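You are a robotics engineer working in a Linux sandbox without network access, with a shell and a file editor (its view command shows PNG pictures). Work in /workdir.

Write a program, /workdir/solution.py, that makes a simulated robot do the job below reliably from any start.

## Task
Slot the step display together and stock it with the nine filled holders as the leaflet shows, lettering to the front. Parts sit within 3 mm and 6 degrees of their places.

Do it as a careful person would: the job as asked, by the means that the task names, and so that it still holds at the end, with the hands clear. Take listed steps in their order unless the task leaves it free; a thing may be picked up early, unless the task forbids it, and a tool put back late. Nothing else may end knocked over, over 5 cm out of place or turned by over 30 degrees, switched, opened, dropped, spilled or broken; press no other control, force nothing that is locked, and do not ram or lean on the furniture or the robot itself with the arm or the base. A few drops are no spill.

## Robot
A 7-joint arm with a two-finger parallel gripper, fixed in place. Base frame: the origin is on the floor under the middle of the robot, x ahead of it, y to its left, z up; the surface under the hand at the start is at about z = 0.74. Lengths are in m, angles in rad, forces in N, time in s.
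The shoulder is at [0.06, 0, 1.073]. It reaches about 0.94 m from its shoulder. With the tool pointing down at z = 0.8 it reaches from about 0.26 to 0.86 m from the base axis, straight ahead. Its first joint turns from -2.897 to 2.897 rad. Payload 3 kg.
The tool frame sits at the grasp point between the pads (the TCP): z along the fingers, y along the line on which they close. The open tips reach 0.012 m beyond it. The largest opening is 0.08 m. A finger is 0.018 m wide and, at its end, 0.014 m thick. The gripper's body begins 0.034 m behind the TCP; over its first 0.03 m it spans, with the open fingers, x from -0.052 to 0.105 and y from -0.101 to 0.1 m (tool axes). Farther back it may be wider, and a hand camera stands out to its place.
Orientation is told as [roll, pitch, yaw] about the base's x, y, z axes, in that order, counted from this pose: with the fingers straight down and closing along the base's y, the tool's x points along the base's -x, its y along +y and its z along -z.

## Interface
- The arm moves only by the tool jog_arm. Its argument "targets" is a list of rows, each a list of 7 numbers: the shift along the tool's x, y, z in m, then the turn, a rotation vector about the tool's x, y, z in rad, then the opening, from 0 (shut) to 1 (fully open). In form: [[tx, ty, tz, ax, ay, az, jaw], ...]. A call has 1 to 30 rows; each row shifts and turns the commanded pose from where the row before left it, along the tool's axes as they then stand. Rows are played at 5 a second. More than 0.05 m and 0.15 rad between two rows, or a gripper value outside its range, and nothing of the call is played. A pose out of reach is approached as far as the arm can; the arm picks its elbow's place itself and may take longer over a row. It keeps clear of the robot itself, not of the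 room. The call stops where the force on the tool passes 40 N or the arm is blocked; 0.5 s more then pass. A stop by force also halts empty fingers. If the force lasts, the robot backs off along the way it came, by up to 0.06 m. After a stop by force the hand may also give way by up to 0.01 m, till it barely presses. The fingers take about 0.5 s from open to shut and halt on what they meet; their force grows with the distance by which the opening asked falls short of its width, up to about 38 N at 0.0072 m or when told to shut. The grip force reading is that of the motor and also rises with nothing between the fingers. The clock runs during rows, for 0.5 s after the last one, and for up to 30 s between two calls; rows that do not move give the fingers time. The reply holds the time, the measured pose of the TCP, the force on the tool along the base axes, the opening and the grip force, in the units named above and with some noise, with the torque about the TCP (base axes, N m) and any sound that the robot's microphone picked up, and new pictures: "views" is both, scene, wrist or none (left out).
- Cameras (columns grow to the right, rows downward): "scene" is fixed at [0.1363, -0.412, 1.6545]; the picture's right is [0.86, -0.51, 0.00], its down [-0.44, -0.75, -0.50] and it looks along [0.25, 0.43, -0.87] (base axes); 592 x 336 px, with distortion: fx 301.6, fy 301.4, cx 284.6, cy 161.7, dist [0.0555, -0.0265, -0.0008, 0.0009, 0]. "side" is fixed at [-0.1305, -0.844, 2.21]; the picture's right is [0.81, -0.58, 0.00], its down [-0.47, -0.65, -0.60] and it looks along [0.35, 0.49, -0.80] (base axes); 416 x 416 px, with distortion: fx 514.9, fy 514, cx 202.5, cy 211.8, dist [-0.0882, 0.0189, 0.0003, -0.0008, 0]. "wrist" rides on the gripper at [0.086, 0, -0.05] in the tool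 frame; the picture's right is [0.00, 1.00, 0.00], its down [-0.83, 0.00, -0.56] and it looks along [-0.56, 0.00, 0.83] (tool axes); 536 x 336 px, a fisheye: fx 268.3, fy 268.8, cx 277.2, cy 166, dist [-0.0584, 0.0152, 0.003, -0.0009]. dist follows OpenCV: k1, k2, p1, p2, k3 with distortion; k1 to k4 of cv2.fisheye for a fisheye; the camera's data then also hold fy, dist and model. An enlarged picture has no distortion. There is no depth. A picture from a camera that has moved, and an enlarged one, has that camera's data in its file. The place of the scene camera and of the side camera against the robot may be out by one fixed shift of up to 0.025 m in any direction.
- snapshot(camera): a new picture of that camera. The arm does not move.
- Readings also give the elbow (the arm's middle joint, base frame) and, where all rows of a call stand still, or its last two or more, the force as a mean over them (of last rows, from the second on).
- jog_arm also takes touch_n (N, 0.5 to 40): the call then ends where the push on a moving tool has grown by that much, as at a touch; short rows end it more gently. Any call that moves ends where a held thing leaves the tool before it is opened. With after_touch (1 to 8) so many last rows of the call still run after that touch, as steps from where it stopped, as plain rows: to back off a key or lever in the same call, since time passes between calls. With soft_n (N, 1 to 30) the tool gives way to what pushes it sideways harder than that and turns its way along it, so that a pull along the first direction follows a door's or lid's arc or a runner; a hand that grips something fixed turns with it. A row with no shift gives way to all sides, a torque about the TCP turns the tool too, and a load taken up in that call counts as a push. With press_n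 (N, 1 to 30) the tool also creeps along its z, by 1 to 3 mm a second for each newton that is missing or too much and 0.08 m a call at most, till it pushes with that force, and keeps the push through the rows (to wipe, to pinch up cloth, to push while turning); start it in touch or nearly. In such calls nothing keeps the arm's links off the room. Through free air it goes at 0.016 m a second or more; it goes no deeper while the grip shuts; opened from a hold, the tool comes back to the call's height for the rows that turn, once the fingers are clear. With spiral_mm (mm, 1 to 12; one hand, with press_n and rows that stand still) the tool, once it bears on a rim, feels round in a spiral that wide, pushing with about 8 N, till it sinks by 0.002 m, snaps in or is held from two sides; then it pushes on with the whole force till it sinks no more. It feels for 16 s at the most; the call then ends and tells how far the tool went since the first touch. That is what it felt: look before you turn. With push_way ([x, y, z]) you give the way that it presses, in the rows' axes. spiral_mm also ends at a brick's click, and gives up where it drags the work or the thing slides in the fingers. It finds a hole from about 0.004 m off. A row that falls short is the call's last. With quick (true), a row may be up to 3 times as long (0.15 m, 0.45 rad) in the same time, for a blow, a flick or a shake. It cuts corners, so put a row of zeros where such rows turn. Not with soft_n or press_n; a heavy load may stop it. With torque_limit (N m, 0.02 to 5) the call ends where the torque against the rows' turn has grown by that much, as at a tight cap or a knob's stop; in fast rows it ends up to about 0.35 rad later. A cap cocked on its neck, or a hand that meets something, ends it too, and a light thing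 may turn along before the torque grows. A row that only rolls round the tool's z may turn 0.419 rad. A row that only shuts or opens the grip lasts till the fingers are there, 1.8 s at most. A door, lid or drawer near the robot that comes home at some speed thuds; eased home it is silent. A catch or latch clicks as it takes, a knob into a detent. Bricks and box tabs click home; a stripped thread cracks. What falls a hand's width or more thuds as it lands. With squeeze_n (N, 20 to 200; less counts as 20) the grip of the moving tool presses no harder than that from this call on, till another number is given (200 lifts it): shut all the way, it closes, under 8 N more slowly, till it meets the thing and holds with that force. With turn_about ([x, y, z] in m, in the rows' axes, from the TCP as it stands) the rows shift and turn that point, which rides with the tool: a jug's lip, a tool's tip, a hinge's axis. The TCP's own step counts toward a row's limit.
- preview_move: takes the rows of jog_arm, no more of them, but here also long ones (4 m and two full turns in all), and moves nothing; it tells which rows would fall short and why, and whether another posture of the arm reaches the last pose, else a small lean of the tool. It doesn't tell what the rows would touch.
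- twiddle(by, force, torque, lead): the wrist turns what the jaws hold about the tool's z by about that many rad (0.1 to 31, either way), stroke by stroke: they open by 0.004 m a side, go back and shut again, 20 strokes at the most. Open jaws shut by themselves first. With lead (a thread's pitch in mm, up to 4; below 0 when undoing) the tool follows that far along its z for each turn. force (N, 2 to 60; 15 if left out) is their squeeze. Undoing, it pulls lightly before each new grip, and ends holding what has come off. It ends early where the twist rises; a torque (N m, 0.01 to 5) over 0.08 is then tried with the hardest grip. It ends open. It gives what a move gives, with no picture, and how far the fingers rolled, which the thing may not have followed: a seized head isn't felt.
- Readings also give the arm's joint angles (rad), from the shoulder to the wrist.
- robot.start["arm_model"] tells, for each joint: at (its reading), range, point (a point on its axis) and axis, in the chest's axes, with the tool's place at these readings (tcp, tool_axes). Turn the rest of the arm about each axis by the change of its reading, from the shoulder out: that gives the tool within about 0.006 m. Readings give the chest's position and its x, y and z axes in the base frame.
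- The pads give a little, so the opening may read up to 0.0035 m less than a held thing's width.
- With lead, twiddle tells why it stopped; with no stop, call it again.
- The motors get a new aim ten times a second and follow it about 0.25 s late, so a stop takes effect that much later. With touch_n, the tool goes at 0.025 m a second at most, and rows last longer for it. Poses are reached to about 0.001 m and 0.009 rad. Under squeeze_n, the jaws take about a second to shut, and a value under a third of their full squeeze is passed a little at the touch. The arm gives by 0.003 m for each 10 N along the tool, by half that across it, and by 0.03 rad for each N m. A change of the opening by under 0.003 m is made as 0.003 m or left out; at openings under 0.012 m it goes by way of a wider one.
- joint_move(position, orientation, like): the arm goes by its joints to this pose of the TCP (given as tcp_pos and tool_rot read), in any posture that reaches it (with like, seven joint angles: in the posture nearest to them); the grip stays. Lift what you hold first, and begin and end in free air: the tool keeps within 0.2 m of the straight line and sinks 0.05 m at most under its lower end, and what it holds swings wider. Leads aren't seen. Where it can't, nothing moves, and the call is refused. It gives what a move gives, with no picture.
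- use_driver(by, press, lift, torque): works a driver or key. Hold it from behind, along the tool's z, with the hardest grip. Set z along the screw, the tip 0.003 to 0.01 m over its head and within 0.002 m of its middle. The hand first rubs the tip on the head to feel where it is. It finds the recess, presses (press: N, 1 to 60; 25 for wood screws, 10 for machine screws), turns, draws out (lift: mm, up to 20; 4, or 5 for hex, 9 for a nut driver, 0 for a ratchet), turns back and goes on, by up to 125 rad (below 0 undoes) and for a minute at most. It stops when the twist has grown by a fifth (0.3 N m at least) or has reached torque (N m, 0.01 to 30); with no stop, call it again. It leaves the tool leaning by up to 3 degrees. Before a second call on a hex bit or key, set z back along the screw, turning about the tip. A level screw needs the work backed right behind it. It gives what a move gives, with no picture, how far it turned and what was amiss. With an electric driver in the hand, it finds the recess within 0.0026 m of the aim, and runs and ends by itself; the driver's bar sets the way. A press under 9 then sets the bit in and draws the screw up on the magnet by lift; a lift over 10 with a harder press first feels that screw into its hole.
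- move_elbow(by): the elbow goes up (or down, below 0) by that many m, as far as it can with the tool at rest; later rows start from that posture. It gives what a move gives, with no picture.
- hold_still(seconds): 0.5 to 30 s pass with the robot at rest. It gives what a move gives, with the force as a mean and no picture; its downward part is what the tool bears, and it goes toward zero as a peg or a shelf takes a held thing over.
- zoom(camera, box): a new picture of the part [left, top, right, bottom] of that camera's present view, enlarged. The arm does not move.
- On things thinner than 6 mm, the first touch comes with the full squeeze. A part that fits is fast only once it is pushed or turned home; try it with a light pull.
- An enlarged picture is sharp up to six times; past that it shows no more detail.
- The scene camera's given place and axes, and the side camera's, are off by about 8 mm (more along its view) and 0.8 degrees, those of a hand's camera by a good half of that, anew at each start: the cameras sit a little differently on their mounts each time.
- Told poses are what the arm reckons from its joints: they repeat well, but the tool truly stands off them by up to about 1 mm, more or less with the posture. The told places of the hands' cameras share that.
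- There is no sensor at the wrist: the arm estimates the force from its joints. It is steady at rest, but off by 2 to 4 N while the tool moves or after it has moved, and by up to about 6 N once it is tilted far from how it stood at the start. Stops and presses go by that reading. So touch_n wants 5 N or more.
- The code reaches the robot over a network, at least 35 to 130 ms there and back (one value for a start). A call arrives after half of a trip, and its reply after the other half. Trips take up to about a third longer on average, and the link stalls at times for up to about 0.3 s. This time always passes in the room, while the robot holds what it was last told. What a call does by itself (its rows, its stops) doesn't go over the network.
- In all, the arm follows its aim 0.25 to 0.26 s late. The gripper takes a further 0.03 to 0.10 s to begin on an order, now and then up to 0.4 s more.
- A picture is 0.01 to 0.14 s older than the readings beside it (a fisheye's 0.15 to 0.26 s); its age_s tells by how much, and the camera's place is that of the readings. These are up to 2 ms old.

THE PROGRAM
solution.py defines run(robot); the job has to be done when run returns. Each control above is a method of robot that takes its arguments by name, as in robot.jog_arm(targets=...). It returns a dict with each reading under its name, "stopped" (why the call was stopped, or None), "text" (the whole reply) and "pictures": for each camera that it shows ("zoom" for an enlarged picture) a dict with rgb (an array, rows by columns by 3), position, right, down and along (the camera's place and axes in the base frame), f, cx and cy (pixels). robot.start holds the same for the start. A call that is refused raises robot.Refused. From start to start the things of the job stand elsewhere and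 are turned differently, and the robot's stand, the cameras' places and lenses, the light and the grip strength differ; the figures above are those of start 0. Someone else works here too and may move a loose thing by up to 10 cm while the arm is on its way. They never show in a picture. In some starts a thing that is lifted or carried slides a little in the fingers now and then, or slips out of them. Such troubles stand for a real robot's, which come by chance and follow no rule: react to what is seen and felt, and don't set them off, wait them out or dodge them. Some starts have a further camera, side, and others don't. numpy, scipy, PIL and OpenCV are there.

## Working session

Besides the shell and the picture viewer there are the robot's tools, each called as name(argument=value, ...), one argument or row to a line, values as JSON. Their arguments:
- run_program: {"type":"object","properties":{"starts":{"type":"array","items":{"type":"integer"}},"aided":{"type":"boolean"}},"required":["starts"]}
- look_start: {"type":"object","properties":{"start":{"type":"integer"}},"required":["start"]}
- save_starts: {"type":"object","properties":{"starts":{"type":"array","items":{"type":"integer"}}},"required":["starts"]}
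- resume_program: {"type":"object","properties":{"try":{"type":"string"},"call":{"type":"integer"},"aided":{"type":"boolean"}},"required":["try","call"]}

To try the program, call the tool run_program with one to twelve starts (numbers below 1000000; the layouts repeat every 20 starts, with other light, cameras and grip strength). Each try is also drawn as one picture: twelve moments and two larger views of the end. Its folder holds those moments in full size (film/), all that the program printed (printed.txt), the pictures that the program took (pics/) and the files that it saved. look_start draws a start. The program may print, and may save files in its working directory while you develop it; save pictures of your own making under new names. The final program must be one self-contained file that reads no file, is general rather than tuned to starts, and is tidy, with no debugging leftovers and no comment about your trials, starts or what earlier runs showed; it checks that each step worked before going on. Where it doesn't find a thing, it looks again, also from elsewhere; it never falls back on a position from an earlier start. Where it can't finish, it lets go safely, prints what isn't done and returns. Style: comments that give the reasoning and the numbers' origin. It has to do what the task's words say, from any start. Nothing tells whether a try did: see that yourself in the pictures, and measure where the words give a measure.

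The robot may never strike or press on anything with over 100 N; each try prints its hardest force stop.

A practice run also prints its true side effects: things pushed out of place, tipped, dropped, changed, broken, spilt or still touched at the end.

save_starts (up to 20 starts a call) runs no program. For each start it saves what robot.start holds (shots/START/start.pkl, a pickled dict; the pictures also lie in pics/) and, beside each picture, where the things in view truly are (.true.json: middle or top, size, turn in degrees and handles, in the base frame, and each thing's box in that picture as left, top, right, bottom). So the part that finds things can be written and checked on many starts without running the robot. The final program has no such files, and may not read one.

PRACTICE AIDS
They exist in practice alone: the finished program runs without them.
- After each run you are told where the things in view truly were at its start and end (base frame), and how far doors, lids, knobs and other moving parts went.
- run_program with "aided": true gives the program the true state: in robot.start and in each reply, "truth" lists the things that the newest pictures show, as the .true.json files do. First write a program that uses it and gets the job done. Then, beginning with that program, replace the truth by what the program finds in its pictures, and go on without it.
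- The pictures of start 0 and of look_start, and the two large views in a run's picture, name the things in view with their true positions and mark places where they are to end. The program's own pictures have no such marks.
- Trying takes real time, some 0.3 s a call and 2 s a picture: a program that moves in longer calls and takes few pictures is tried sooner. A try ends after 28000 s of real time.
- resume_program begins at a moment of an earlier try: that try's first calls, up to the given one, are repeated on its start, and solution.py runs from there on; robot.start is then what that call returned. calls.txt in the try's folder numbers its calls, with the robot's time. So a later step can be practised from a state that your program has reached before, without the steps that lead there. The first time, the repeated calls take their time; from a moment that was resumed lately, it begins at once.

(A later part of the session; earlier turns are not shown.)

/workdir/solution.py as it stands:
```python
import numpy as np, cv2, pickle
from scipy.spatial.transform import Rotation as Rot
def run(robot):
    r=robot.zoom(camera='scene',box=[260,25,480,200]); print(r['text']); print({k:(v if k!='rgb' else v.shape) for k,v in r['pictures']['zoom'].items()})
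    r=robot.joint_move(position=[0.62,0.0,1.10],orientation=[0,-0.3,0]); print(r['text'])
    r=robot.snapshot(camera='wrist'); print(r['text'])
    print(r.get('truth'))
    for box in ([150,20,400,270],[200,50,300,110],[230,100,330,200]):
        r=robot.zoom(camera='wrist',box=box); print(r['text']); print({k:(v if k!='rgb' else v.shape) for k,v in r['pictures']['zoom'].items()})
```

run_program(
  starts=[3],
  aided=true,
)

```text
start 3: the program ran to its end; ended at 2 s after 6 calls; force stops 0; side effects: none; picture: runs/003_start3/film.png
truly, at the start (base frame, m): stepped side panel middle [0.627, 0.296, 0.797], turned -180.0 degrees; stepped side panel middle [0.672, 0.296, 0.797], turned -180.0 degrees; name board middle [0.392, 0.034, 0.759], turned -90.0 degrees; pocket shelf middle [0.4, 0.302, 0.758], turned -90.0 degrees; filled gift holder middle [0.527, -0.228, 0.804], turned -92.0 degrees; filled gift holder middle [0.427, -0.146, 0.804], turned -85.0 degrees; filled gift holder middle [0.627, -0.31, 0.804], turned -78.0 degrees; notched rail middle [0.428, 0.034, 0.759], turned -90.0 degrees; pocket shelf middle [0.48, 0.302, 0.758], turned -90.0 degrees; filled gift holder middle [0.444, -0.311, 0.804], turned 140.0 degrees; filled gift holder middle [0.62, -0.14, 0.804], turned 78.0 degrees; filled gift holder middle [0.442, -0.211, 0.804], turned -91.0 degrees; notched rail middle [0.464, 0.034, 0.759], turned -90.0 degrees; pocket shelf middle [0.56, 0.302, 0.758], turned -90.0 degrees; filled gift holder middle [0.527, -0.31, 0.804], turned -100.0 degrees; filled gift holder middle [0.627, -0.228, 0.804], turned -93.0 degrees
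truly, at the end (base frame, m): stepped side panel middle [0.627, 0.296, 0.797], turned -180.0 degrees; stepped side panel middle [0.672, 0.296, 0.797], turned -180.0 degrees; name board middle [0.392, 0.034, 0.759], turned -90.0 degrees; pocket shelf middle [0.4, 0.302, 0.758], turned -90.0 degrees; filled gift holder middle [0.527, -0.228, 0.804], turned -92.0 degrees; filled gift holder middle [0.427, -0.146, 0.804], turned -85.0 degrees; filled gift holder middle [0.627, -0.31, 0.804], turned -78.0 degrees; notched rail middle [0.428, 0.034, 0.759], turned -90.0 degrees; pocket shelf middle [0.48, 0.302, 0.758], turned -90.0 degrees; filled gift holder middle [0.444, -0.311, 0.804], turned 140.0 degrees; filled gift holder middle [0.62, -0.14, 0.804], turned 78.0 degrees; filled gift holder middle [0.442, -0.211, 0.804], turned -91.0 degrees; notched rail middle [0.464, 0.034, 0.759], turned -90.0 degrees; pocket shelf middle [0.56, 0.302, 0.758], turned -90.0 degrees; filled gift holder middle [0.527, -0.31, 0.804], turned -100.0 degrees; filled gift holder middle [0.627, -0.228, 0.804], turned -93.0 degrees
[0.051, 0.034, 0.116], 'yaw': -85.0, 'tilt': 0, 'foot_top_z': [0.746, 0.862]}, {'name': 'filled gift holder', 'centre': [0.627, -0.31, 0.804], 'size': [0.051, 0.034, 0.116], 'yaw': -78.0, 'tilt': 0, 'foot_top_z': [0.746, 0.862]}, {'name': 'notched rail', 'centre': [0.428, 0.034, 0.759], 'size': [0.208, 0.004, 0.026], 'yaw': -90.0, 'tilt': 0, 'foot_top_z': [0.746, 0.772]}, {'name': 'pocket shelf', 'centre': [0.48, 0.302, 0.758], 'size': [0.212, 0.054, 0.009], 'yaw': -90.0, 'tilt': 0, 'foot_top_z': [0.754, 0.763]}, {'name': 'filled gift holder', 'centre': [0.444, -0.311, 0.804], 'size': [0.051, 0.034, 0.116], 'yaw': 140.0, 'tilt': 0, 'foot_top_z': [0.746, 0.862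]}, {'name': 'filled gift holder', 'centre': [0.62, -0.14, 0.804], 'size': [0.051, 0.034, 0.116], 'yaw': 78.0, 'tilt': 0, 'foot_top_z': [0.746, 0.862]}, {'name': 'filled gift holder', 'centre': [0.442, -0.211, 0.804], 'size': [0.051, 0.034, 0.116], 'yaw': -91.0, 'tilt': 0, 'foot_top_z': [0.746, 0.862]}, {'name': 'notched rail', 'centre': [0.464, 0.034, 0.759], 'size': [0.208, 0.004, 0.026], 'yaw': -90.0, 'tilt': 0, 'foot_top_z': [0.746, 0.772]}, {'name': 'pocket shelf', 'centre': [0.56, 0.302, 0.758], 'size': [0.212, 0.054, 0.009], 'yaw': -90.0, 'tilt': 0, 'foot_top_z': [0.754, 0.763]}, {'name': 'filled gift holder', 'centre': [0.527, -0.31, 0.804], 'size': [0.051, 0.034, 0.116], 'yaw': -100.0, 'tilt': 0, 'foot_top_z': [0.746, 0.862]}, {'name': 'filled gift holder', 'centre': [0.627, -0.228, 0.804], 'size': [0.051, 0.034, 0.116], 'yaw': -93.0, 'tilt': 0, 'foot_top_z': [0.746, 0.862]}]
1.70 times; it has an f, cx and cy of its own
{'position': array([5.2310e-01, 3.0000e-04, 1.1224e+00]), 'right': array([-0.0017,  1.    , -0.0021]), 'down': array([0.6242, 0.0028, 0.7812]), 'along': array([ 0.7812, -0.    , -0.6242]), 'f': 455.0, 'cx': 273.7, 'cy': 321.0, 'age_s': 0.261, 'rgb': (536, 536, 3)}
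4.82 times; it has an f, cx and cy of its own
{'position': array([5.2310e-01, 3.0000e-04, 1.1224e+00]), 'right': array([-0.0017,  1.    , -0.0021]), 'down': array([0.6243, 0.0027, 0.7811]), 'along': array([ 0.7812, -0.    , -0.6243]), 'f': 1292.4, 'cx': 416.9, 'cy': 717.5, 'age_s': 0.254, 'rgb': (536, 536, 3)}
5.16 times; it has an f, cx and cy of its own
{'position': array([5.2310e-01, 3.0000e-04, 1.1224e+00]), 'right': array([-0.0017,  1.    , -0.0021]), 'down': array([0.6243, 0.0027, 0.7811]), 'along': array([ 0.7812, -0.    , -0.6243]), 'f': 1383.5, 'cx': 252.4, 'cy': 354.9, 'age_s': 0.238, 'rgb': (536, 536, 3)}
```

```bash
cd /workdir && ls -R runs/003_start3; cat runs/003_start3/calls.txt; head -c 2500 runs/003_start3/printed.txt; python3 -c "
import cv2,numpy as np,glob
f=sorted(glob.glob('runs/003_start3/pics/*zoom*.png'))
ims=[cv2.resize(cv2.imread(x),(800,800),interpolation=cv2.INTER_CUBIC) for x in f]
ims=[ims[0]]+[i[::-1,::-1] for i in ims[1:]]
cv2.imwrite('pics/a.png',np.vstack([np.hstack(ims[:2]),np.hstack(ims[2:4])]))"
```

```text
runs/003_start3:
calls.txt
film
film.png
pics
printed.txt
solution.py

runs/003_start3/film:
00_0s.png
01_0s.png
02_0s.png
03_0s.png
04_0s.png
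05_0s.png
06_2s.png
07_2s.png
08_2s.png
09_2s.png
10_2s.png
11_2s.png

runs/003_start3/pics:
000_scene.json
000_scene.png
000_side.json
000_side.png
000_wrist.json
000_wrist.png
001_zoom.json
001_zoom.png
003_wrist.json
003_wrist.png
004_zoom.json
004_zoom.png
005_zoom.json
005_zoom.png
006_zoom.json
006_zoom.png
1 0.1 s zoom
2 2.3 s joint_move
3 2.3 s snapshot
4 2.4 s zoom
5 2.4 s zoom
6 2.5 s zoom
1.92 times; it has an f, cx and cy of its own
{'position': array([-0.0311, -0.5523,  1.363 ]), 'right': array([ 0.6737, -0.739 ,  0.    ]), 'down': array([-0.3961, -0.3611, -0.8442]), 'along': array([ 0.6239,  0.5687, -0.536 ]), 'f': 884.0, 'cx': 133.9, 'cy': 261.0, 'age_s': 0.052, 'rgb': (335, 592, 3)}
time_s: 2.3
tcp_pos: [0.6198, 0.0009, 1.1004]
tool_rot: [-0.002, -0.3, 0.004]
force: [0.5, -0.2, -1.0]
wrist_torque: [-0.08, 0.1, -0.11]
finger_gap: 0.0799
finger_force: 0.1
joint angles: [0.312, -0.133, -0.302, 2.231, -0.061, 0.737, 0.042]
elbow: [0.102, -0.0122, 1.3969]
chest position: [0.0, 0.0, 1.0729]
chest axes: [[1.0, 0.0, 0.0], [0.0, 1.0, 0.0], [0.0, 0.0, 1.0]]
taken
[{'name': 'stepped side panel', 'centre': [0.627, 0.296, 0.797], 'size': [0.006, 0.168, 0.103], 'yaw': -180.0, 'tilt': 0, 'foot_top_z': [0.746, 0.848]}, {'name': 'stepped side panel', 'centre': [0.672, 0.296, 0.797], 'size': [0.006, 0.168, 0.103], 'yaw': -180.0, 'tilt': 0, 'foot_top_z': [0.746, 0.848]}, {'name': 'name board', 'centre': [0.392, 0.034, 0.759], 'size': [0.208, 0.004, 0.026], 'yaw': -90.0, 'tilt': 0, 'foot_top_z': [0.746, 0.772]}, {'name': 'pocket shelf', 'centre': [0.4, 0.302, 0.758], 'size': [0.212, 0.054, 0.009], 'yaw': -90.0, 'tilt': 0, 'foot_top_z': [0.754, 0.763]}, {'name': 'filled gift holder', 'centre': [0.527, -0.228, 0.804], 'size': [0.051, 0.034, 0.116], 'yaw': -92.0, 'tilt': 0, 'foot_top_z':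 [0.746, 0.862]}, {'name': 'filled gift holder', 'centre': [0.427, -0.146, 0.804], 'size': [0.051, 0.034, 0.116], 'yaw': -85.0, 'tilt': 0, 'foot_top_z': [0.746, 0.862]}, {'name': 'filled gift holder', 'centre': [0.627, -0.31, 0.804], 'size': [0.051, 0.034, 0.116], 'yaw': -78.0, 'tilt': 0, 'foot_top_z': [0.746, 0.862]}, {'name': 'notched rail', 'centre': [0.428, 0.034, 0.759], 'size': [0.208, 0.004, 0.026], 'yaw': -90.0, 'tilt': 0, 'foot_top_z': [0.746, 0.772]}, {'name': 'pocket shelf', 'centre': [0.48, 0.302, 0.758], 'size': [0.212, 0.054, 0.009], 'yaw': -90.0, 'tilt': 0, 'foot_top_z': [0.754, 0.763]}, {'name': 'filled gift holder', 'centre': [0.444, -0.311, 0.804], 'size': [0.051, 0.034, 0.116], 'yaw': 140.0, 'tilt': 0, 'foot_top_z': [0.746, 0.862]}, {'name': 'filled gift holder', 'centre': [0.62, -0.14, 0.804], 'size': [0.051, 0.034, 0.116], 'yaw': 78.0, 'tilt': 0, 'foot_top_z': [0.746, 0.862]}, {'name': 'filled gift holder', 'centre': [0.442, -0.211, 0.804], 'size': [0.051, 0.034, 0.116], 'yaw': -91.0, 'tilt': 0, 'foot_top_z': [0.746, 0.862]}, {'name': 'notched rail', 'cen
```

View /workdir/pics/a.png

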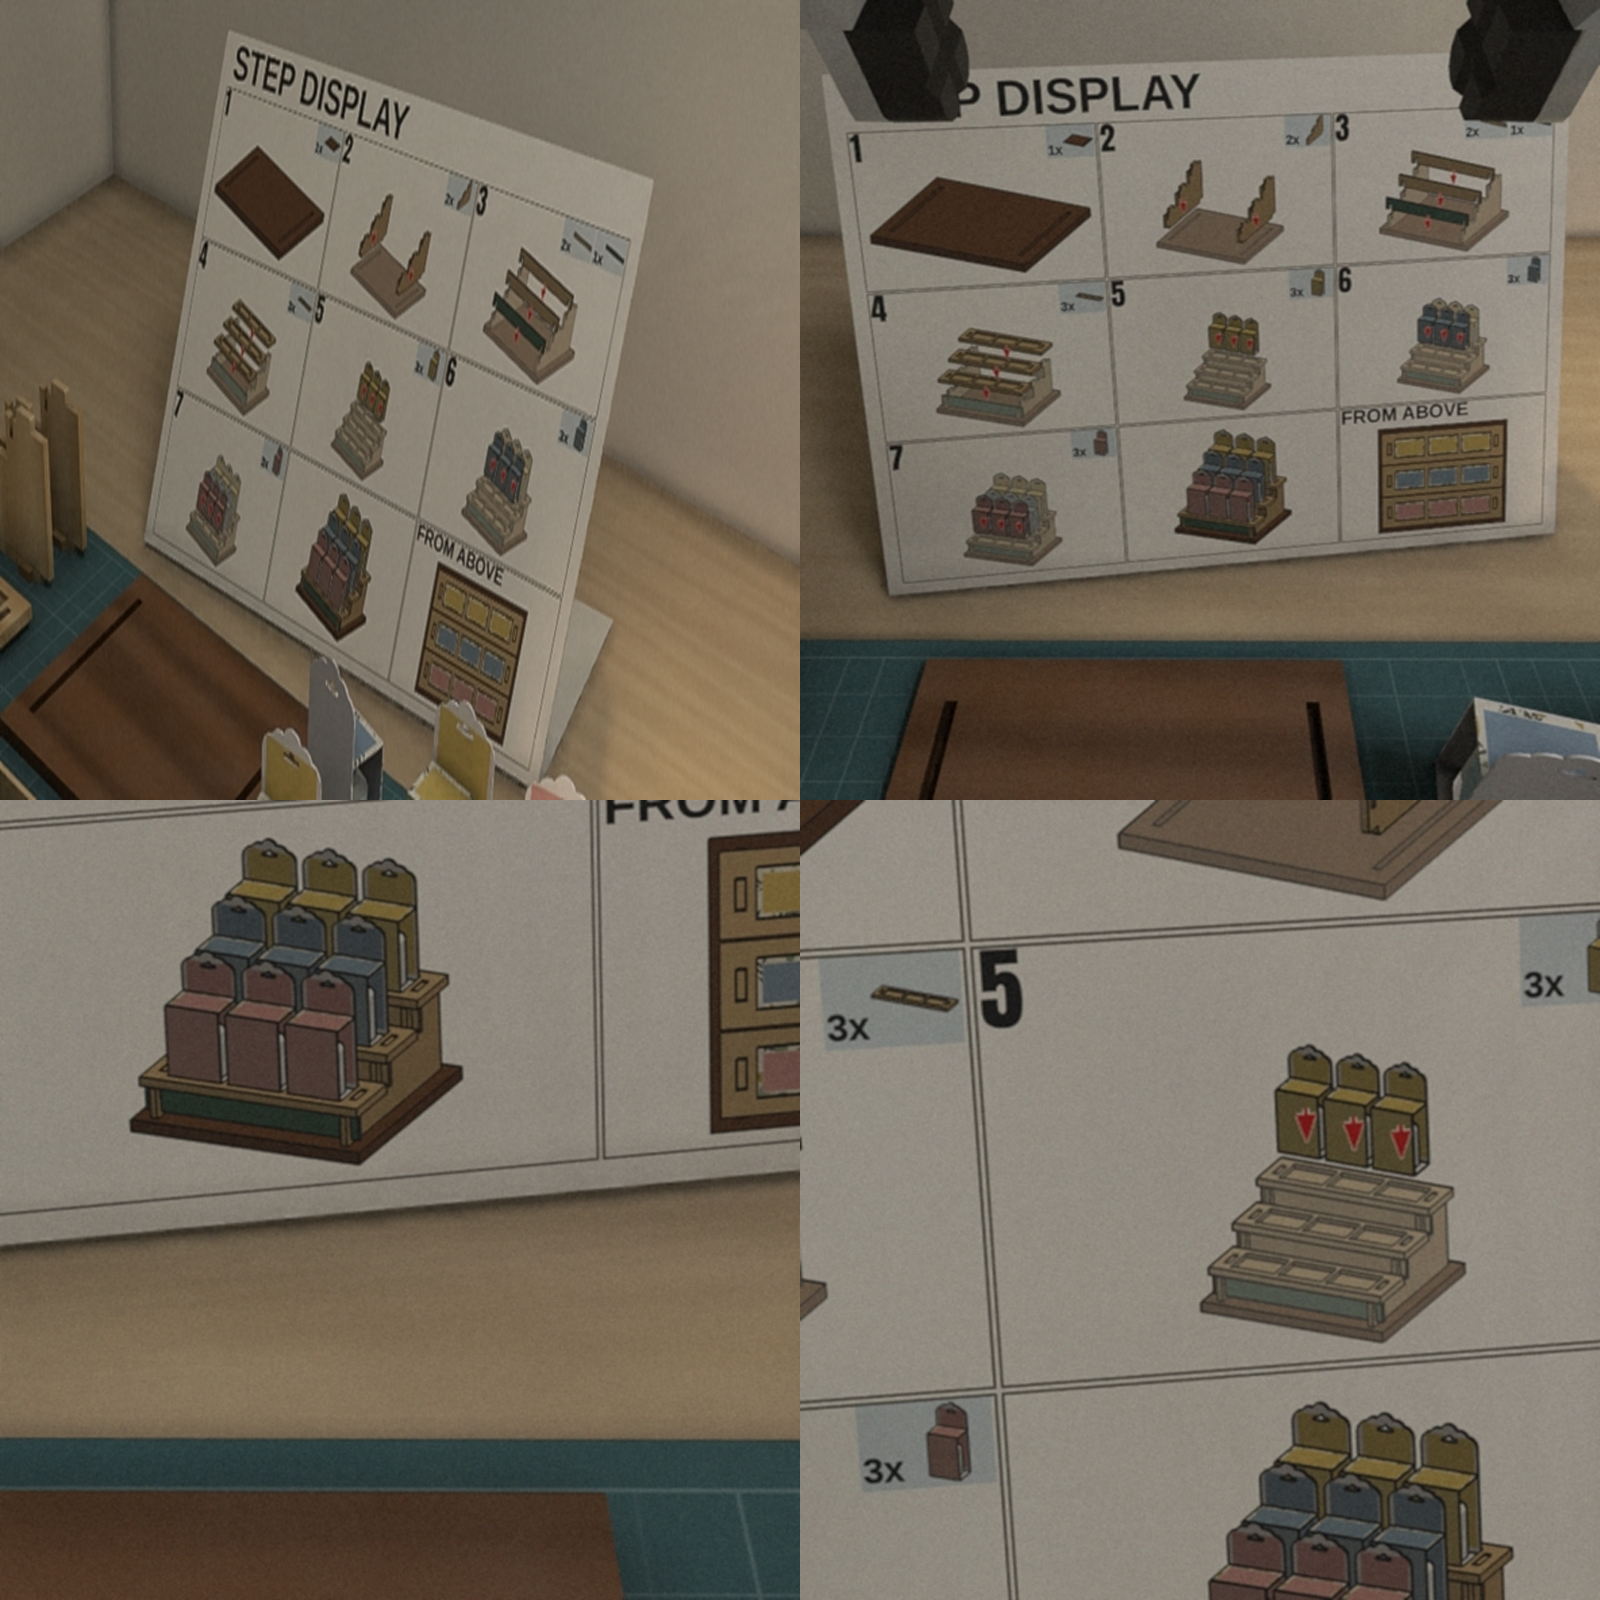

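```bash
mkdir -p /workdir/dev && cd /workdir && cat > dev/common.py <<'E'
import numpy as np, cv2, pickle
from scipy.spatial.transform import Rotation as Rot
R0=np.diag([-1.,1,-1])
def Rtool(rpy): return Rot.from_euler('xyz',rpy).as_matrix()@R0
class Arm:
    def __init__(s,robot):
        s.robot=robot; s.r=robot.start; s.log=[]
        s.wr=robot.start['pictures'].get('wrist') if robot.start.get('pictures') else None
        if s.wr is None: s.wr=robot.snapshot(camera='wrist')['pictures']['wrist']
    def pose(s): return np.array(s.r['tcp_pos']),Rtool(s.r['tool_rot'])
    def go(s,p,R,jaw=1.,step=0.04,**kw):
        p0,Ra=s.pose(); p=np.array(p,float)
        rv=Rot.from_matrix(Ra.T@R).as_rotvec()
        n=int(max(1,np.ceil(np.linalg.norm(p-p0)/step),np.ceil(np.linalg.norm(rv)/0.14)))
        rows=[];Rc=Ra
        for i in range(n):
            rows.append([*map(float,Rc.T@(p-p0)/n),*map(float,rv/n),jaw]); Rc=Rc@Rot.from_rotvec(rv/n).as_matrix()
        for i in range(0,n,30):
            s.r=s.robot.jog_arm(targets=rows[i:i+30],**kw)
            if s.r['stopped']: break
        p1,R1=s.pose()
        print('go',np.round(p,4),'err mm',np.round((p1-p)*1e3,1),'mrad',np.round(Rot.from_matrix(R1@R.T).as_rotvec()*1e3,1),'F',s.r['force'],'gap',s.r['finger_gap'],s.r['finger_force'],s.r['stopped'],'t',s.r['time_s'])
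        return s.r
    def cam(s):
        p,R=s.pose()
        C=np.array([[0,1,0],[-.827,0,-.562],[-.562,0,.827]]).T
        return p+R@[0.086,0,-0.0495],R@C
    def view(s,target,dist,yaw,pitch,roll=0,jaw=1.,off=0.0):
        """put the camera dist from the target, looking at it"""
        R=Rtool([roll,pitch,yaw]); a=np.arcsin(0.562)-off
        d=R@[-np.sin(a),0,np.cos(a)]
        p=np.array(target)-d*dist-R@[0.086,0,-0.0495]
        return s.go(p,R,jaw)
    def zoom(s,target,half,tag=''):
        c,C=s.cam(); v=C.T@(np.array(target)-c); w=s.wr
        th=np.arctan2(np.hypot(v[0],v[1]),v[2]); k=w['dist']
        td=th*(1+k[0]*th**2+k[1]*th**4+k[2]*th**6+k[3]*th**8); u=v[:2]/max(1e-9,np.hypot(v[0],v[1]))*td*w['f']+[w['cx'],w['cy']]
        u=np.clip(u,half,[536-half,336-half])
        box=[int(u[0]-half),int(u[1]-half),int(u[0]+half),int(u[1]+half)]
        r=s.robot.zoom(camera='wrist',box=box); z=dict(r['pictures']['zoom']); z['tcp']=s.r['tcp_pos']; z['rot']=s.r['tool_rot']; z['q']=s.r['joint angles']; z['tag']=tag; z['box']=box; z['gap']=s.r['finger_gap']
        print('zoom',len(s.log),tag,box,z['f'],z['cx'],z['cy'])
        s.log.append(z); return z
    def save(s): pickle.dump(s.log,open('log.pkl','wb'))
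E
cat dev/common.py > solution.py; cat >> solution.py <<'E'
def run(robot):
    a=Arm(robot)
    try:
        B=[0.59,0.034,0.755]
        a.go([0.5,0.1,1.05],Rtool([0,0,0]))
        for yaw,pitch,d in ((0,0.0,0.36),(0,0.55,0.30),(0.8,0.3,0.32),(1.57,0.0,0.36),(1.57,0.55,0.3),(-0.8,0.3,0.34),(-1.57,0.0,0.38),(-1.57,0.55,0.30)):
            a.view(B,d,yaw,pitch,off=0.15); a.zoom(B,130,'base')
        S=[0.48,0.302,0.76]
        for yaw,pitch,d in ((-1.57,0.2,0.32),(0,0.45,0.28),(0,0.0,0.32),(1.57,0.2,0.32)):
            a.view(S,d,yaw,pitch,off=0.15); a.zoom(S,130,'shelves')
        P=[0.627,0.296,0.797]
        for yaw,pitch,d in ((0,-0.6,0.30),(0,-0.2,0.26),(0.7,-0.2,0.26)):
            a.view(P,d,yaw,pitch,off=0.2); a.zoom(P,100,'panel')
            if pitch<-0.5:
                for dy in (-0.055,0,0.055):
                    a.zoom([0.627,0.296+dy,0.805-dy*0.55],32,'panel')
                    a.zoom([0.627,0.296+dy*1.1,0.76],32,'panel')
        N=[0.392,0.034,0.759]
        a.go([0.45,0.1,1.0],Rtool([0,0,0]))
        for yaw,pitch,d in ((0,0,0.24),(0,-0.35,0.22)):
            a.view(N,d,yaw,pitch,off=0.1); a.zoom(N,130,'name')
            for dy in (-0.08,0.08): a.zoom([0.392,0.034+dy,0.759],40,'name')
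            for dy in (-0.08,0.08): a.zoom([0.428,0.034+dy,0.759],40,'rail')
        a.go([0.42,0.0,1.05],Rtool([0,0,0]))
        H=[0.427,-0.146,0.81]
        for yaw,pitch,d in ((0,-0.1,0.26),(-0.8,-0.4,0.26),(-1.48,-0.7,0.28),(-1.48,0.4,0.24)):
            a.view(H,d,yaw,pitch,off=0.2); a.zoom(H,70,'holder')
        H=[0.527,-0.228,0.81]
        a.view(H,0.34,0,0.4,off=0.2); a.zoom(H,130,'holders')
        p,R=a.pose()
        for jaw in (1.,0.5,0.):
            a.go(p,R,jaw); a.go(p,R,jaw); a.zoom(p,160,'fingers')
    finally: a.save()
E
```

```text
(no output)
```

run_program(
  starts=[3],
  aided=true,
)

```text
start 3: the program ran to its end; ended at 57 s after 70 calls; force stops 0; side effects: none; picture: runs/004_start3/film.png
truly, at the start (base frame, m): stepped side panel middle [0.627, 0.296, 0.797], turned -180.0 degrees; stepped side panel middle [0.672, 0.296, 0.797], turned -180.0 degrees; name board middle [0.392, 0.034, 0.759], turned -90.0 degrees; pocket shelf middle [0.4, 0.302, 0.758], turned -90.0 degrees; filled gift holder middle [0.527, -0.228, 0.804], turned -92.0 degrees; filled gift holder middle [0.427, -0.146, 0.804], turned -85.0 degrees; filled gift holder middle [0.627, -0.31, 0.804], turned -78.0 degrees; notched rail middle [0.428, 0.034, 0.759], turned -90.0 degrees; pocket shelf middle [0.48, 0.302, 0.758], turned -90.0 degrees; filled gift holder middle [0.444, -0.311, 0.804], turned 140.0 degrees; filled gift holder middle [0.62, -0.14, 0.804], turned 78.0 degrees; filled gift holder middle [0.442, -0.211, 0.804], turned -91.0 degrees; notched rail middle [0.464, 0.034, 0.759], turned -90.0 degrees; pocket shelf middle [0.56, 0.302, 0.758], turned -90.0 degrees; filled gift holder middle [0.527, -0.31, 0.804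], turned -100.0 degrees; filled gift holder middle [0.627, -0.228, 0.804], turned -93.0 degrees
truly, at the end (base frame, m): stepped side panel middle [0.627, 0.296, 0.797], turned -180.0 degrees; stepped side panel middle [0.672, 0.296, 0.797], turned -180.0 degrees; name board middle [0.392, 0.034, 0.759], turned -90.0 degrees; pocket shelf middle [0.4, 0.302, 0.758], turned -90.0 degrees; filled gift holder middle [0.527, -0.228, 0.804], turned -92.0 degrees; filled gift holder middle [0.427, -0.146, 0.804], turned -85.0 degrees; filled gift holder middle [0.627, -0.31, 0.804], turned -78.0 degrees; notched rail middle [0.428, 0.034, 0.759], turned -90.0 degrees; pocket shelf middle [0.48, 0.302, 0.758], turned -90.0 degrees; filled gift holder middle [0.444, -0.311, 0.804], turned 140.0 degrees; filled gift holder middle [0.62, -0.14, 0.804], turned 78.0 degrees; filled gift holder middle [0.442, -0.211, 0.804], turned -91.0 degrees; notched rail middle [0.464, 0.034, 0.759], turned -90.0 degrees; pocket shelf middle [0.56, 0.302, 0.758], turned -90.0 degrees; filled gift holder middle [0.527, -0.31, 0.804], turned -100.0 degrees; filled gift holder middle [0.627, -0.228, 0.804], turned -93.0 degrees
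.2 None t 36.3
zoom 21 name [146, 10, 406, 270] 423.7 270.9 331.3
zoom 22 name [151, 101, 231, 181] 1509.6 799.3 427.0
zoom 23 name [322, 100, 402, 180] 1513.9 -255.9 433.6
zoom 24 rail [157, 133, 237, 213] 1565.3 772.5 222.3
zoom 25 rail [317, 132, 397, 212] 1570.0 -235.3 228.9
go [0.3249 0.034  0.8877] err mm [23.4  0.1 20.2] mrad [  2.5 216.   -4.5] F [0.2, -0.4, 0.5] gap 0.0799 0.0 None t 39.1
zoom 26 name [146, 8, 406, 268] 421.7 270.9 336.1
zoom 27 name [147, 100, 227, 180] 1484.2 817.3 431.8
zoom 28 name [326, 99, 406, 179] 1492.6 -275.7 438.8
zoom 29 rail [155, 129, 235, 209] 1560.7 783.7 248.1
zoom 30 rail [318, 128, 398, 208] 1567.7 -240.4 254.7
go [0.42 0.   1.05] err mm [-0.6 -0.1  0.6] mrad [0. 0. 0.] F [-0.9, 0.8, -0.7] gap 0.0799 0.0 None t 41.0
go [ 0.3936 -0.146   0.9979] err mm [ 0.7  0.9 -0.3] mrad [2.  2.  3.2] F [0.1, 0.3, 0.6] gap 0.0799 0.1 None t 42.4
zoom 31 holder [205, 42, 345, 182] 911.2 276.8 477.3
go [ 0.3661 -0.0833  0.9796] err mm [ 0.3 -0.9 -0.4] mrad [-6.8 -0.2 -5. ] F [1.3, -0.5, 0.0] gap 0.0799 0.1 None t 44.4
zoom 32 holder [208, 41, 348, 181] 910.4 264.6 480.6
go [0.4133 0.0048 0.9553] err mm [-1.   0.2  0.4] mrad [1.9 1.7 0.7] F [3.4, -1.1, 0.9] gap 0.0799 0.1 None t 46.2
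zoom 33 holder [208, 42, 348, 182] 912.0 264.6 477.0
go [ 0.4325 -0.2065  0.9709] err mm [ 1.8 -0.3 -0.4] mrad [ 3.2 -1.6  6.2] F [-1.8, 0.9, 1.1] gap 0.0799 0.0 None t 48.5
zoom 34 holder [205, 42, 345, 182] 911.2 276.8 477.3
go [ 0.588  -0.228   1.0709] err mm [-1.1  0.3  0.7] mrad [-2.8 -4.  -0.8] F [2.4, -0.9, 1.4] gap 0.0799 0.1 None t 51.3
zoom 35 holders [147, 0, 407, 260] 413.2 268.3 354.2
go [ 0.5869 -0.2277  1.0716] err mm [0.2 0.6 0. ] mrad [-0. -1. -3.] F [2.3, -1.0, 1.6] gap 0.0799 0.0 None t 52.0
go [ 0.5869 -0.2277  1.0716] err mm [0.2 0.6 0. ] mrad [-0. -1. -2.] F [2.4, -0.9, 1.7] gap 0.0799 0.1 None t 52.8
zoom 36 fingers [115, 16, 435, 336] 308.8 273.1 244.3
go [ 0.5869 -0.2277  1.0716] err mm [ 0.1 -0.2 -0.2] mrad [ 0. -0.  7.] F [1.9, -1.1, 1.4] gap 0.0401 0.1 None t 54.1
go [ 0.5869 -0.2277  1.0716] err mm [ 0.1 -0.3 -0.2] mrad [-0.9  0.  -2.6] F [1.8, -0.5, 1.1] gap 0.0401 0.1 None t 54.8
zoom 37 fingers [118, 16, 438, 336] 308.8 265.9 244.4
go [ 0.5869 -0.2277  1.0716] err mm [ 0.1 -0.3 -0.2] mrad [-0.9  0.  -2.6] F [1.7, -0.5, 1.0] gap 0.0 27.5 None t 56.1
go [ 0.5869 -0.2277  1.0716] err mm [-0.6  0.3 -0.1] mrad [-0.9  0.  -2.6] F [1.9, -1.2, 1.8] gap 0.0 27.4 None t 56.9
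zoom 38 fingers [116, 16, 436, 336] 308.8 270.8 244.4
```

```bash
cd /workdir; ls runs/004_start3; grep '^go' runs/004_start3/printed.txt | head -22 | cut -c1-120; cat > dev/mont.py <<'E'
import sys,pickle,cv2,numpy as np
def mont(ims,cols,size,out,labels=None):
    t=[]
    for k,i in enumerate(ims):
        i=cv2.resize(np.ascontiguousarray(i),(size,int(size*i.shape[0]/i.shape[1])),interpolation=cv2.INTER_CUBIC if size>i.shape[1] else cv2.INTER_AREA)
        if labels: cv2.putText(i,str(labels[k]),(4,18),0,0.6,(255,255,0),2)
        t.append(i)
    h=max(i.shape[0] for i in t); t=[np.vstack([i,np.zeros((h-i.shape[0],size,3),np.uint8)]) for i in t]
    while len(t)%cols: t.append(np.zeros_like(t[0]))
    cv2.imwrite(out,np.vstack([np.hstack(t[i:i+cols]) for i in range(0,len(t),cols)])[:,:,::-1])
if __name__=='__main__':
    L=pickle.load(open(sys.argv[1]+'/log.pkl','rb')); idx=eval(sys.argv[2]); idx=list(idx)
    g=lambda i:(255*(i/255.)**0.7).astype(np.uint8)
    mont([g(L[i]['rgb'][::-1,::-1]) for i in idx],int(sys.argv[3]),int(sys.argv[4]),'/workdir/pics/a.png',idx)
E
python3 dev/mont.py runs/004_start3 "[0,1,4,8,9,15,22,23,24,31,32,33]" 4 480 || ls . runs/004_start3/*
```

```text
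calls.txt
film
film.png
log.pkl
pics
printed.txt
solution.py
go [0.5  0.1  1.05] err mm [-0.3 -0.7 -0.1] mrad [2. 2. 3.] F [0.1, -0.3, 0.4] gap 0.0799 0.0 None t 1.4
go [0.5204 0.034  1.0302] err mm [ 0.1 -0.6  0.3] mrad [ 0.  0. -5.] F [0.2, 0.1, 0.9] gap 0.0799 0.0 None t 2.3
go [0.6683 0.034  0.9663] err mm [-0.   1.5  1.5] mrad [ 0. -3.  2.] F [1.5, 0.1, 2.4] gap 0.0799 0.1 None t 3.9
go [0.6044 0.0489 0.9989] err mm [-0.3 -0.2 -1.3] mrad [-3.4 -0.7 -0.1] F [2.8, -0.9, 0.2] gap 0.0799 0.0 None t 5.7
go [ 0.5899 -0.0356  1.0302] err mm [ 0.6 -0.1 -0.5] mrad [ 2. -2.  2.] F [-0.2, 0.2, 0.8] gap 0.0799 0.0 None t 7.5
go [0.5901 0.1123 0.9663] err mm [ 0.  -0.2  0.8] mrad [-5.   3.4 -5.1] F [3.5, -1.0, -0.1] gap 0.0799 0.1 None t 9.1
go [0.6024 0.0212 1.0186] err mm [ 0.1 -0.  -0.7] mrad [4.9 2.1 0.4] F [0.3, 0.4, 0.8] gap 0.0799 0.0 None t 13.1
go [0.5899 0.1122 1.0482] err mm [-0.5 -0.2 -0.4] mrad [-4. -0. -1.] F [0.4, -0.4, 0.6] gap 0.0799 0.1 None t 14.9
go [ 0.5901 -0.0443  0.9663] err mm [1.3 1.1 0. ] mrad [ 2.  -7.7  5.3] F [-2.2, 1.5, -0.2] gap 0.0799 0.0 None t 16.5
go [0.48   0.3057 1.0047] err mm [ 0.2 -0.6  0.3] mrad [-6.   2.9 -3.4] F [0.2, -1.3, 0.3] gap 0.0799 0.0 None t 19.1
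go [0.5368 0.302  0.958 ] err mm [-0.3  0.6 -1.1] mrad [9.9 2.  2.2] F [1.8, 0.1, 1.0] gap 0.0799 0.1 None t 22.1
go [0.4277 0.302  0.9991] err mm [0.3 0.5 0.8] mrad [-5. -2. -2.] F [1.3, -0.3, 0.9] gap 0.0799 0.1 None t 23.6
go [0.48   0.2983 1.0047] err mm [ 0.3 -0.4 -0.3] mrad [3.  3.9 3.2] F [1.4, -0.2, -0.5] gap 0.0799 0.1 None t 26.6
go [0.474  0.296  0.9676] err mm [-0.2  0.4  0.4] mrad [-0. -6. -2.] F [-1.3, 0.3, -0.7] gap 0.0799 0.0 None t 29.8
go [0.575  0.296  0.9806] err mm [-0.2  0.  -1. ] mrad [-2.9  1.   2.4] F [-1.2, 1.2, -0.3] gap 0.0799 0.1 None t 31.5
go [0.5872 0.2625 0.9806] err mm [ 0.2 -0.2 -0.1] mrad [1.2 6.2 3. ] F [-0.7, 0.1, -0.5] gap 0.0799 0.1 None t 33.1
go [0.45 0.1  1.  ] err mm [-1.1  0.4 -0.3] mrad [ 2. -7.  0.] F [1.8, 0.6, 0.4] gap 0.0799 0.1 None t 35.0
go [0.3636 0.034  0.9205] err mm [-1.   0.8  0.2] mrad [-2.  1. -7.] F [1.8, 0.8, 0.2] gap 0.0799 0.2 None t 36.3
go [0.3249 0.034  0.8877] err mm [23.4  0.1 20.2] mrad [  2.5 216.   -4.5] F [0.2, -0.4, 0.5] gap 0.0799 0.0 None t 39.1
go [0.42 0.   1.05] err mm [-0.6 -0.1  0.6] mrad [0. 0. 0.] F [-0.9, 0.8, -0.7] gap 0.0799 0.0 None t 41.0
go [ 0.3936 -0.146   0.9979] err mm [ 0.7  0.9 -0.3] mrad [2.  2.  3.2] F [0.1, 0.3, 0.6] gap 0.0799 0.1 None t 42.4
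go [ 0.3661 -0.0833  0.9796] err mm [ 0.3 -0.9 -0.4] mrad [-6.8 -0.2 -5. ] F [1.3, -0.5, 0.0] gap 0.0799 0.1 None t 44.4
```

View /workdir/pics/a.png

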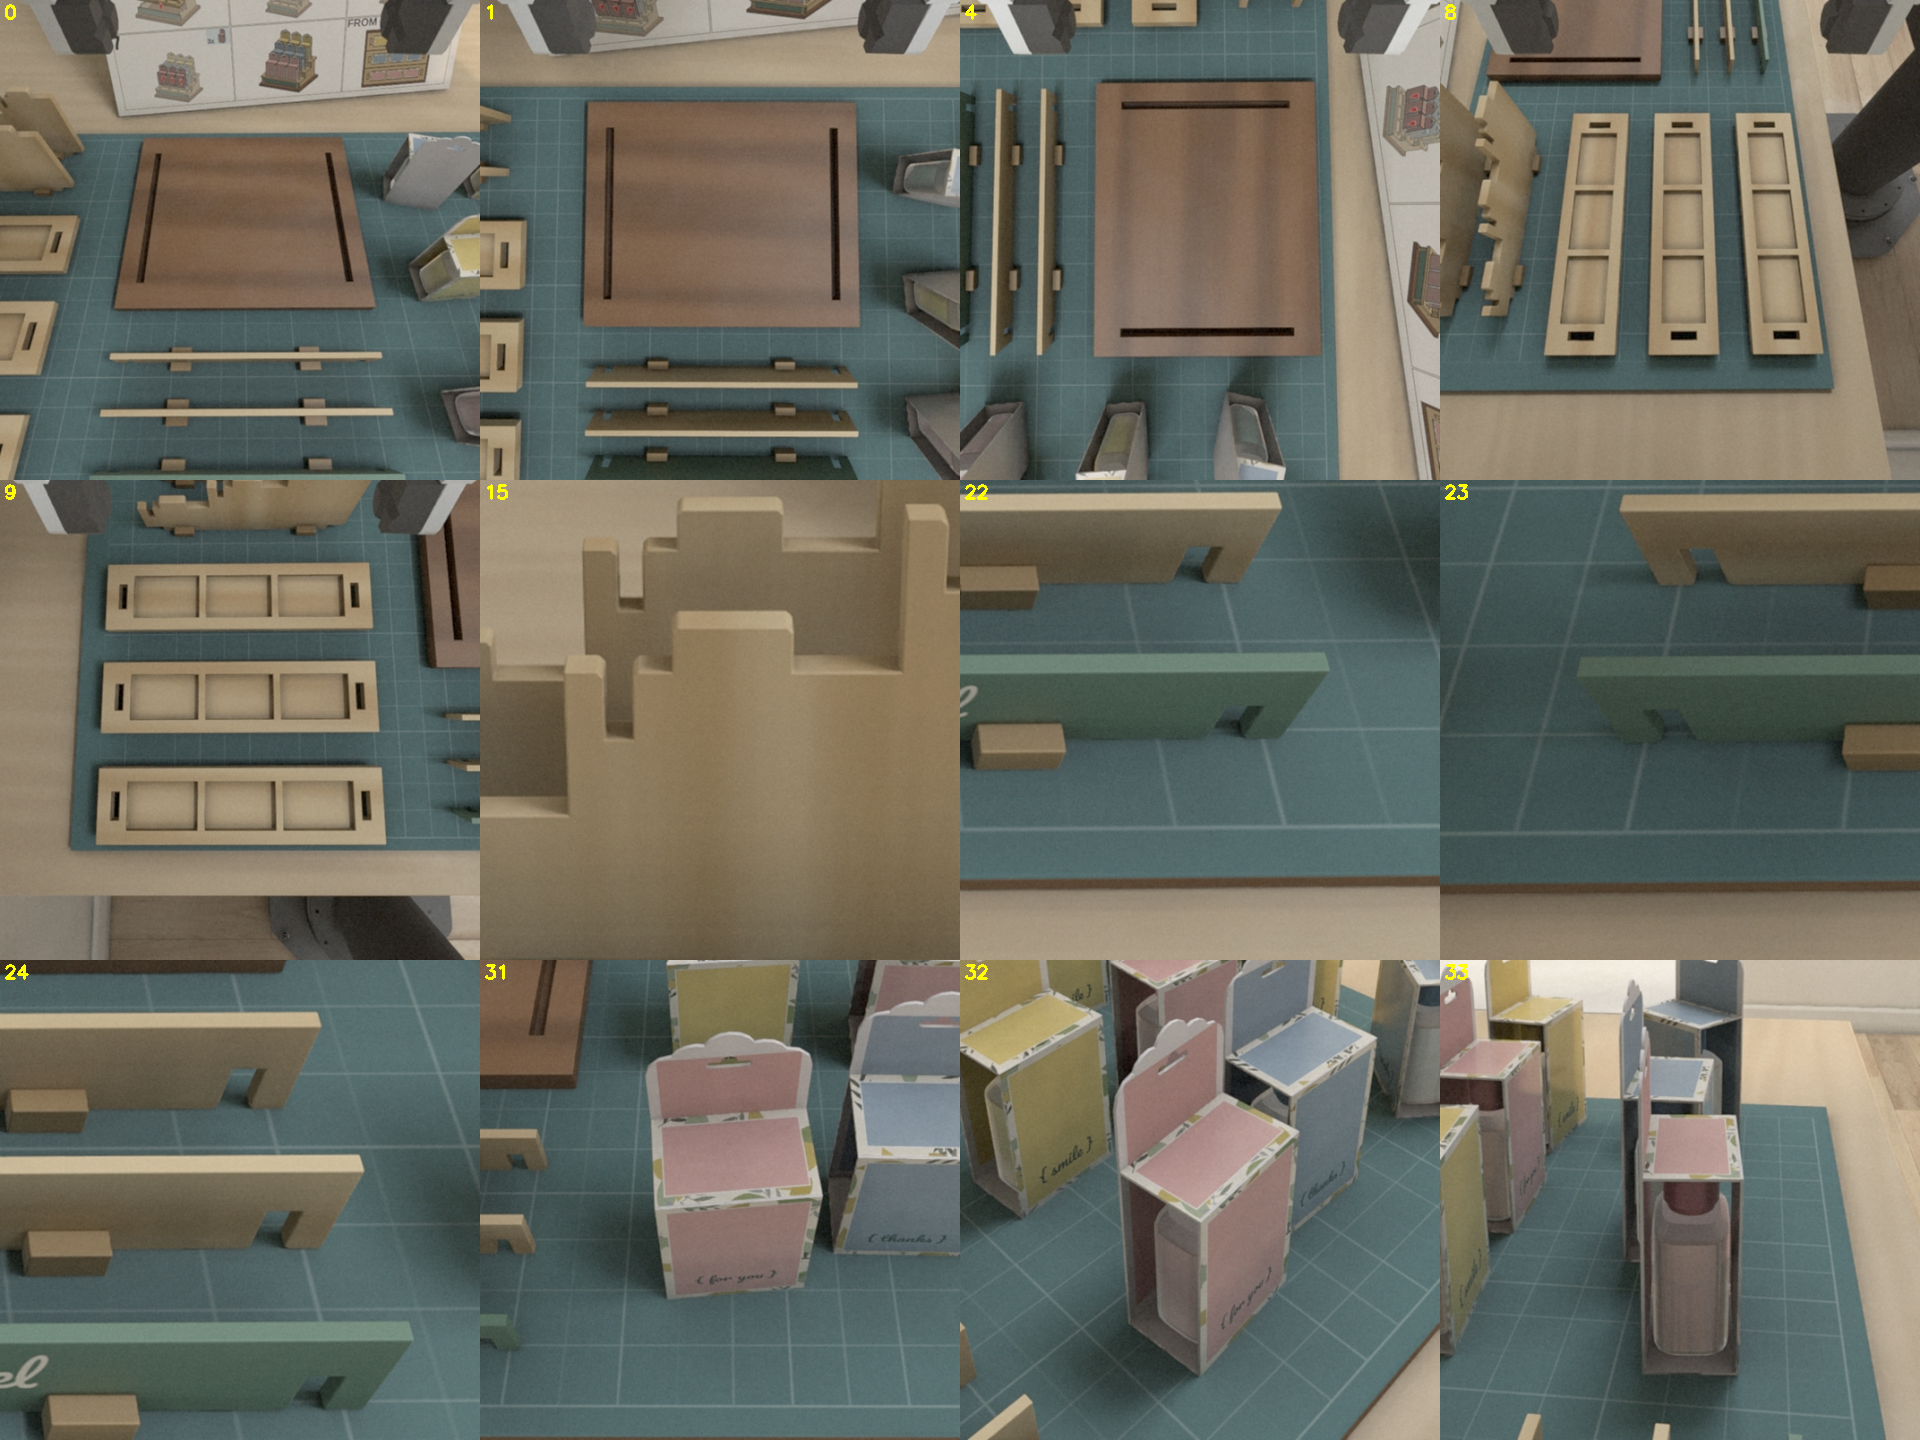

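```bash
cd /workdir && cat > dev/geo.py <<'E'
import numpy as np, cv2, pickle
from scipy.spatial.transform import Rotation as Rot
from scipy.optimize import least_squares
from scipy.ndimage import map_coordinates, gaussian_filter1d
def cam(z,d=np.zeros(6)):
    C=np.array([z['right'],z['down'],z['along']]).T
    u,_,vt=np.linalg.svd(C); C=u@vt
    return np.array(z['position'])*1000+C@d[:3],C@Rot.from_rotvec(d[3:6]*1e-3).as_matrix()
def proj(z,P,d=np.zeros(6)):
    c,C=cam(z,d); v=(P-c)@C
    s=1+(d[6]*1e-3 if len(d)>6 else 0)
    o=d[7:9] if len(d)>7 else 0
    return v[...,:2]/v[...,2:]*z['f']*s+[z['cx'],z['cy']]+o
def ortho(z,o,ex,ey,w,h,s,d=np.zeros(6),grid=10):
    X,Y=np.meshgrid((np.arange(int(w*s))+.5)/s-w/2,h/2-(np.arange(int(h*s))+.5)/s)
    P=np.array(o)+X[...,None]*np.array(ex)+Y[...,None]*np.array(ey)
    u=proj(z,P,d).astype(np.float32)
    im=cv2.remap(z['rgb'],u[...,0],u[...,1],cv2.INTER_CUBIC)
    im=(255*(im/255.)**0.7).astype(np.uint8)
    if grid:
        ov=im.copy()
        for x in range(-int(w/2//grid)*grid,int(w/2)+1,grid):
            c=int((x+w/2)*s); cv2.line(ov,(c,0),(c,im.shape[0]),(255,0,0),1)
        for y in range(-int(h/2//grid)*grid,int(h/2)+1,grid):
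            c=int((h/2-y)*s); cv2.line(ov,(0,c),(im.shape[1],c),(255,0,0),1)
        im=cv2.addWeighted(im,.75,ov,.25,0)
        for x in range(-int(w/2//grid)*grid,int(w/2)+1,grid): cv2.putText(im,str(x),(int((x+w/2)*s)-8,12),0,0.35,(255,255,0),1)
        for y in range(-int(h/2//grid)*grid,int(h/2)+1,grid): cv2.putText(im,str(y),(0,int((h/2-y)*s)+4),0,0.35,(255,255,0),1)
    return im
def sample(E,n=None,step=4.):
    P=[];T=[];I=[]
    for k,(a,b) in enumerate(E):
        a=np.array(a,float);b=np.array(b,float);m=n[k]
        t=(np.arange(m)+1)/(m+1)
        P.append(a+t[:,None]*(b-a));T.append(np.tile((b-a)/np.linalg.norm(b-a),(m,1)));I+= [k]*m
    return np.vstack(P),np.vstack(T),np.array(I)
def find(z,P,T,d,R,thr=2.):
    u=proj(z,P,d);t=proj(z,P+T*.5,d)-u;t/=np.linalg.norm(t,axis=1)[:,None];n=np.c_[-t[:,1],t[:,0]]
    s=np.arange(-R-2,R+2.01,.25);im=z['rgb'].astype(np.float32);pr=0
    for k in (-2,-1,0,1,2):
        q=(u[:,None]+s[None,:,None]*n[:,None]+k*t[:,None]).astype(np.float32)
        pr=pr+cv2.remap(im,q[...,0],q[...,1],cv2.INTER_LINEAR,borderMode=cv2.BORDER_REPLICATE)/5
    g=np.linalg.norm(gaussian_filter1d(pr,2.5,axis=1,order=1),axis=2)*4
    g=g[:,8:-8];s=s[8:-8];j=g.argmax(1);i=np.arange(len(j))
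    ok=(j>0)&(j<len(s)-1)&(g[i,j]>thr)&(u>4).all(1)&(u<531).all(1);j=np.clip(j,1,len(s)-2)
    o=s[j]+.25*.5*(g[i,j-1]-g[i,j+1])/(g[i,j-1]-2*g[i,j]+g[i,j+1]-1e-9)
    return u+o[:,None]*n,n,ok
def fit(par,free,obs,Rs=(12,6,3,2),step=4.,prior=None):
    """obs: list of (z, edges(par))"""
    par=dict(par)
    def D(p,k): 
        d=np.array([p.get(f'd{i}',0.) for i in range(9)]); d[:6]+=np.array([p.get(f'v{k}_{i}',0.) for i in range(6)]); return d
    ns=[[max(2,int(np.linalg.norm(np.subtract(a,b))/step)) for a,b in f(par)] for z,f in obs]
    for R in Rs:
        M=[]
        for k,((z,f),n) in enumerate(zip(obs,ns)):
            P,T,I=sample(f(par),n);M.append(find(z,P,T,D(par,k),R))
        def res(x,split=False):
            p=dict(par,**dict(zip(free,x)));o=[];cache={}
            for k,((z,f),n,(q,nn,ok)) in enumerate(zip(obs,ns,M)):
                if f not in cache: cache[f]=sample(f(p),n)[0]
                o.append((((proj(z,cache[f],D(p,k))-q)*nn).sum(1))[ok])
            if split: return o
            if prior: o.append(np.array([p[k]/s for k,s in prior.items()]))
            return np.concatenate(o)
        r=least_squares(res,[par.get(k,0.) for k in free],loss='cauchy',f_scale=max(.4,R/4),x_scale='jac',max_nfev=25)
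        par.update(zip(free,r.x))
    print('med',[round(float(np.median(abs(o))),2) for o in res(r.x,True)])
    print({k:round(float(par[k]),2) for k in free})
    return par
def draw(z,E,d,sc=2):
    im=cv2.resize(z['rgb'],None,fx=sc,fy=sc,interpolation=cv2.INTER_CUBIC);im=(255*(im/255.)**0.7).astype(np.uint8)
    for a,b in E:
        u=((proj(z,np.array([a,b],float),d)+.5)*sc-.5)*16
        cv2.line(im,tuple(u[0].astype(int)),tuple(u[1].astype(int)),(255,0,0),1,cv2.LINE_AA,4)
    return im[::-1,::-1]
def rect(x,y,a,b,z): 
    c=[(x-a/2,y-b/2,z),(x+a/2,y-b/2,z),(x+a/2,y+b/2,z),(x-a/2,y+b/2,z)]
    return [(c[i],c[(i+1)%4]) for i in range(4)]
E
cat > /tmp/t.py <<'E'
import sys; sys.path.insert(0,'dev')
from geo import *
L=pickle.load(open('runs/004_start3/log.pkl','rb'))
def sh(p): return sum([rect(p['sx']+i*80,p['sy'],p['sa'],p['sb'],p['sz']) for i in (-1,0,1)],[])
par=dict(sx=480,sy=302,sa=54,sb=212,sz=763)
ds=[f'd{i}' for i in range(6)]
par=fit(par,ds,[(L[i],sh) for i in (8,9,10,11)],Rs=(14,10,6,3))
par=fit(par,ds+['sx','sy','sa','sb','sz'],[(L[i],sh) for i in (8,9,10,11)],Rs=(3,2))
d=np.array([par[k] for k in ds])
a=ortho(L[1],(580,34,758),(0,-1,0),(1,0,0),240,210,4,d)
b=ortho(L[9],(480,302,763),(0,-1,0),(1,0,0),240,80,4,d)
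c=ortho(L[12],(624,296,797),(0,-1,0),(0,0,1),240,130,4,d)
cv2.imwrite('pics/a.png',np.hstack([a,np.vstack([b,c])])[:,:,::-1])
E
python3 /tmp/t.py
```

```text
med [0.36, 0.43, 0.51, 0.3]
{'d0': 3.72, 'd1': 4.25, 'd2': -10.92, 'd3': 12.14, 'd4': -1.27, 'd5': 2.39}
med [0.14, 0.33, 0.19, 0.12]
{'d0': 3.02, 'd1': 2.11, 'd2': -13.31, 'd3': 3.84, 'd4': 0.77, 'd5': 2.42, 'sx': 479.78, 'sy': 302.25, 'sa': 54.11, 'sb': 212.67, 'sz': 765.03}
```

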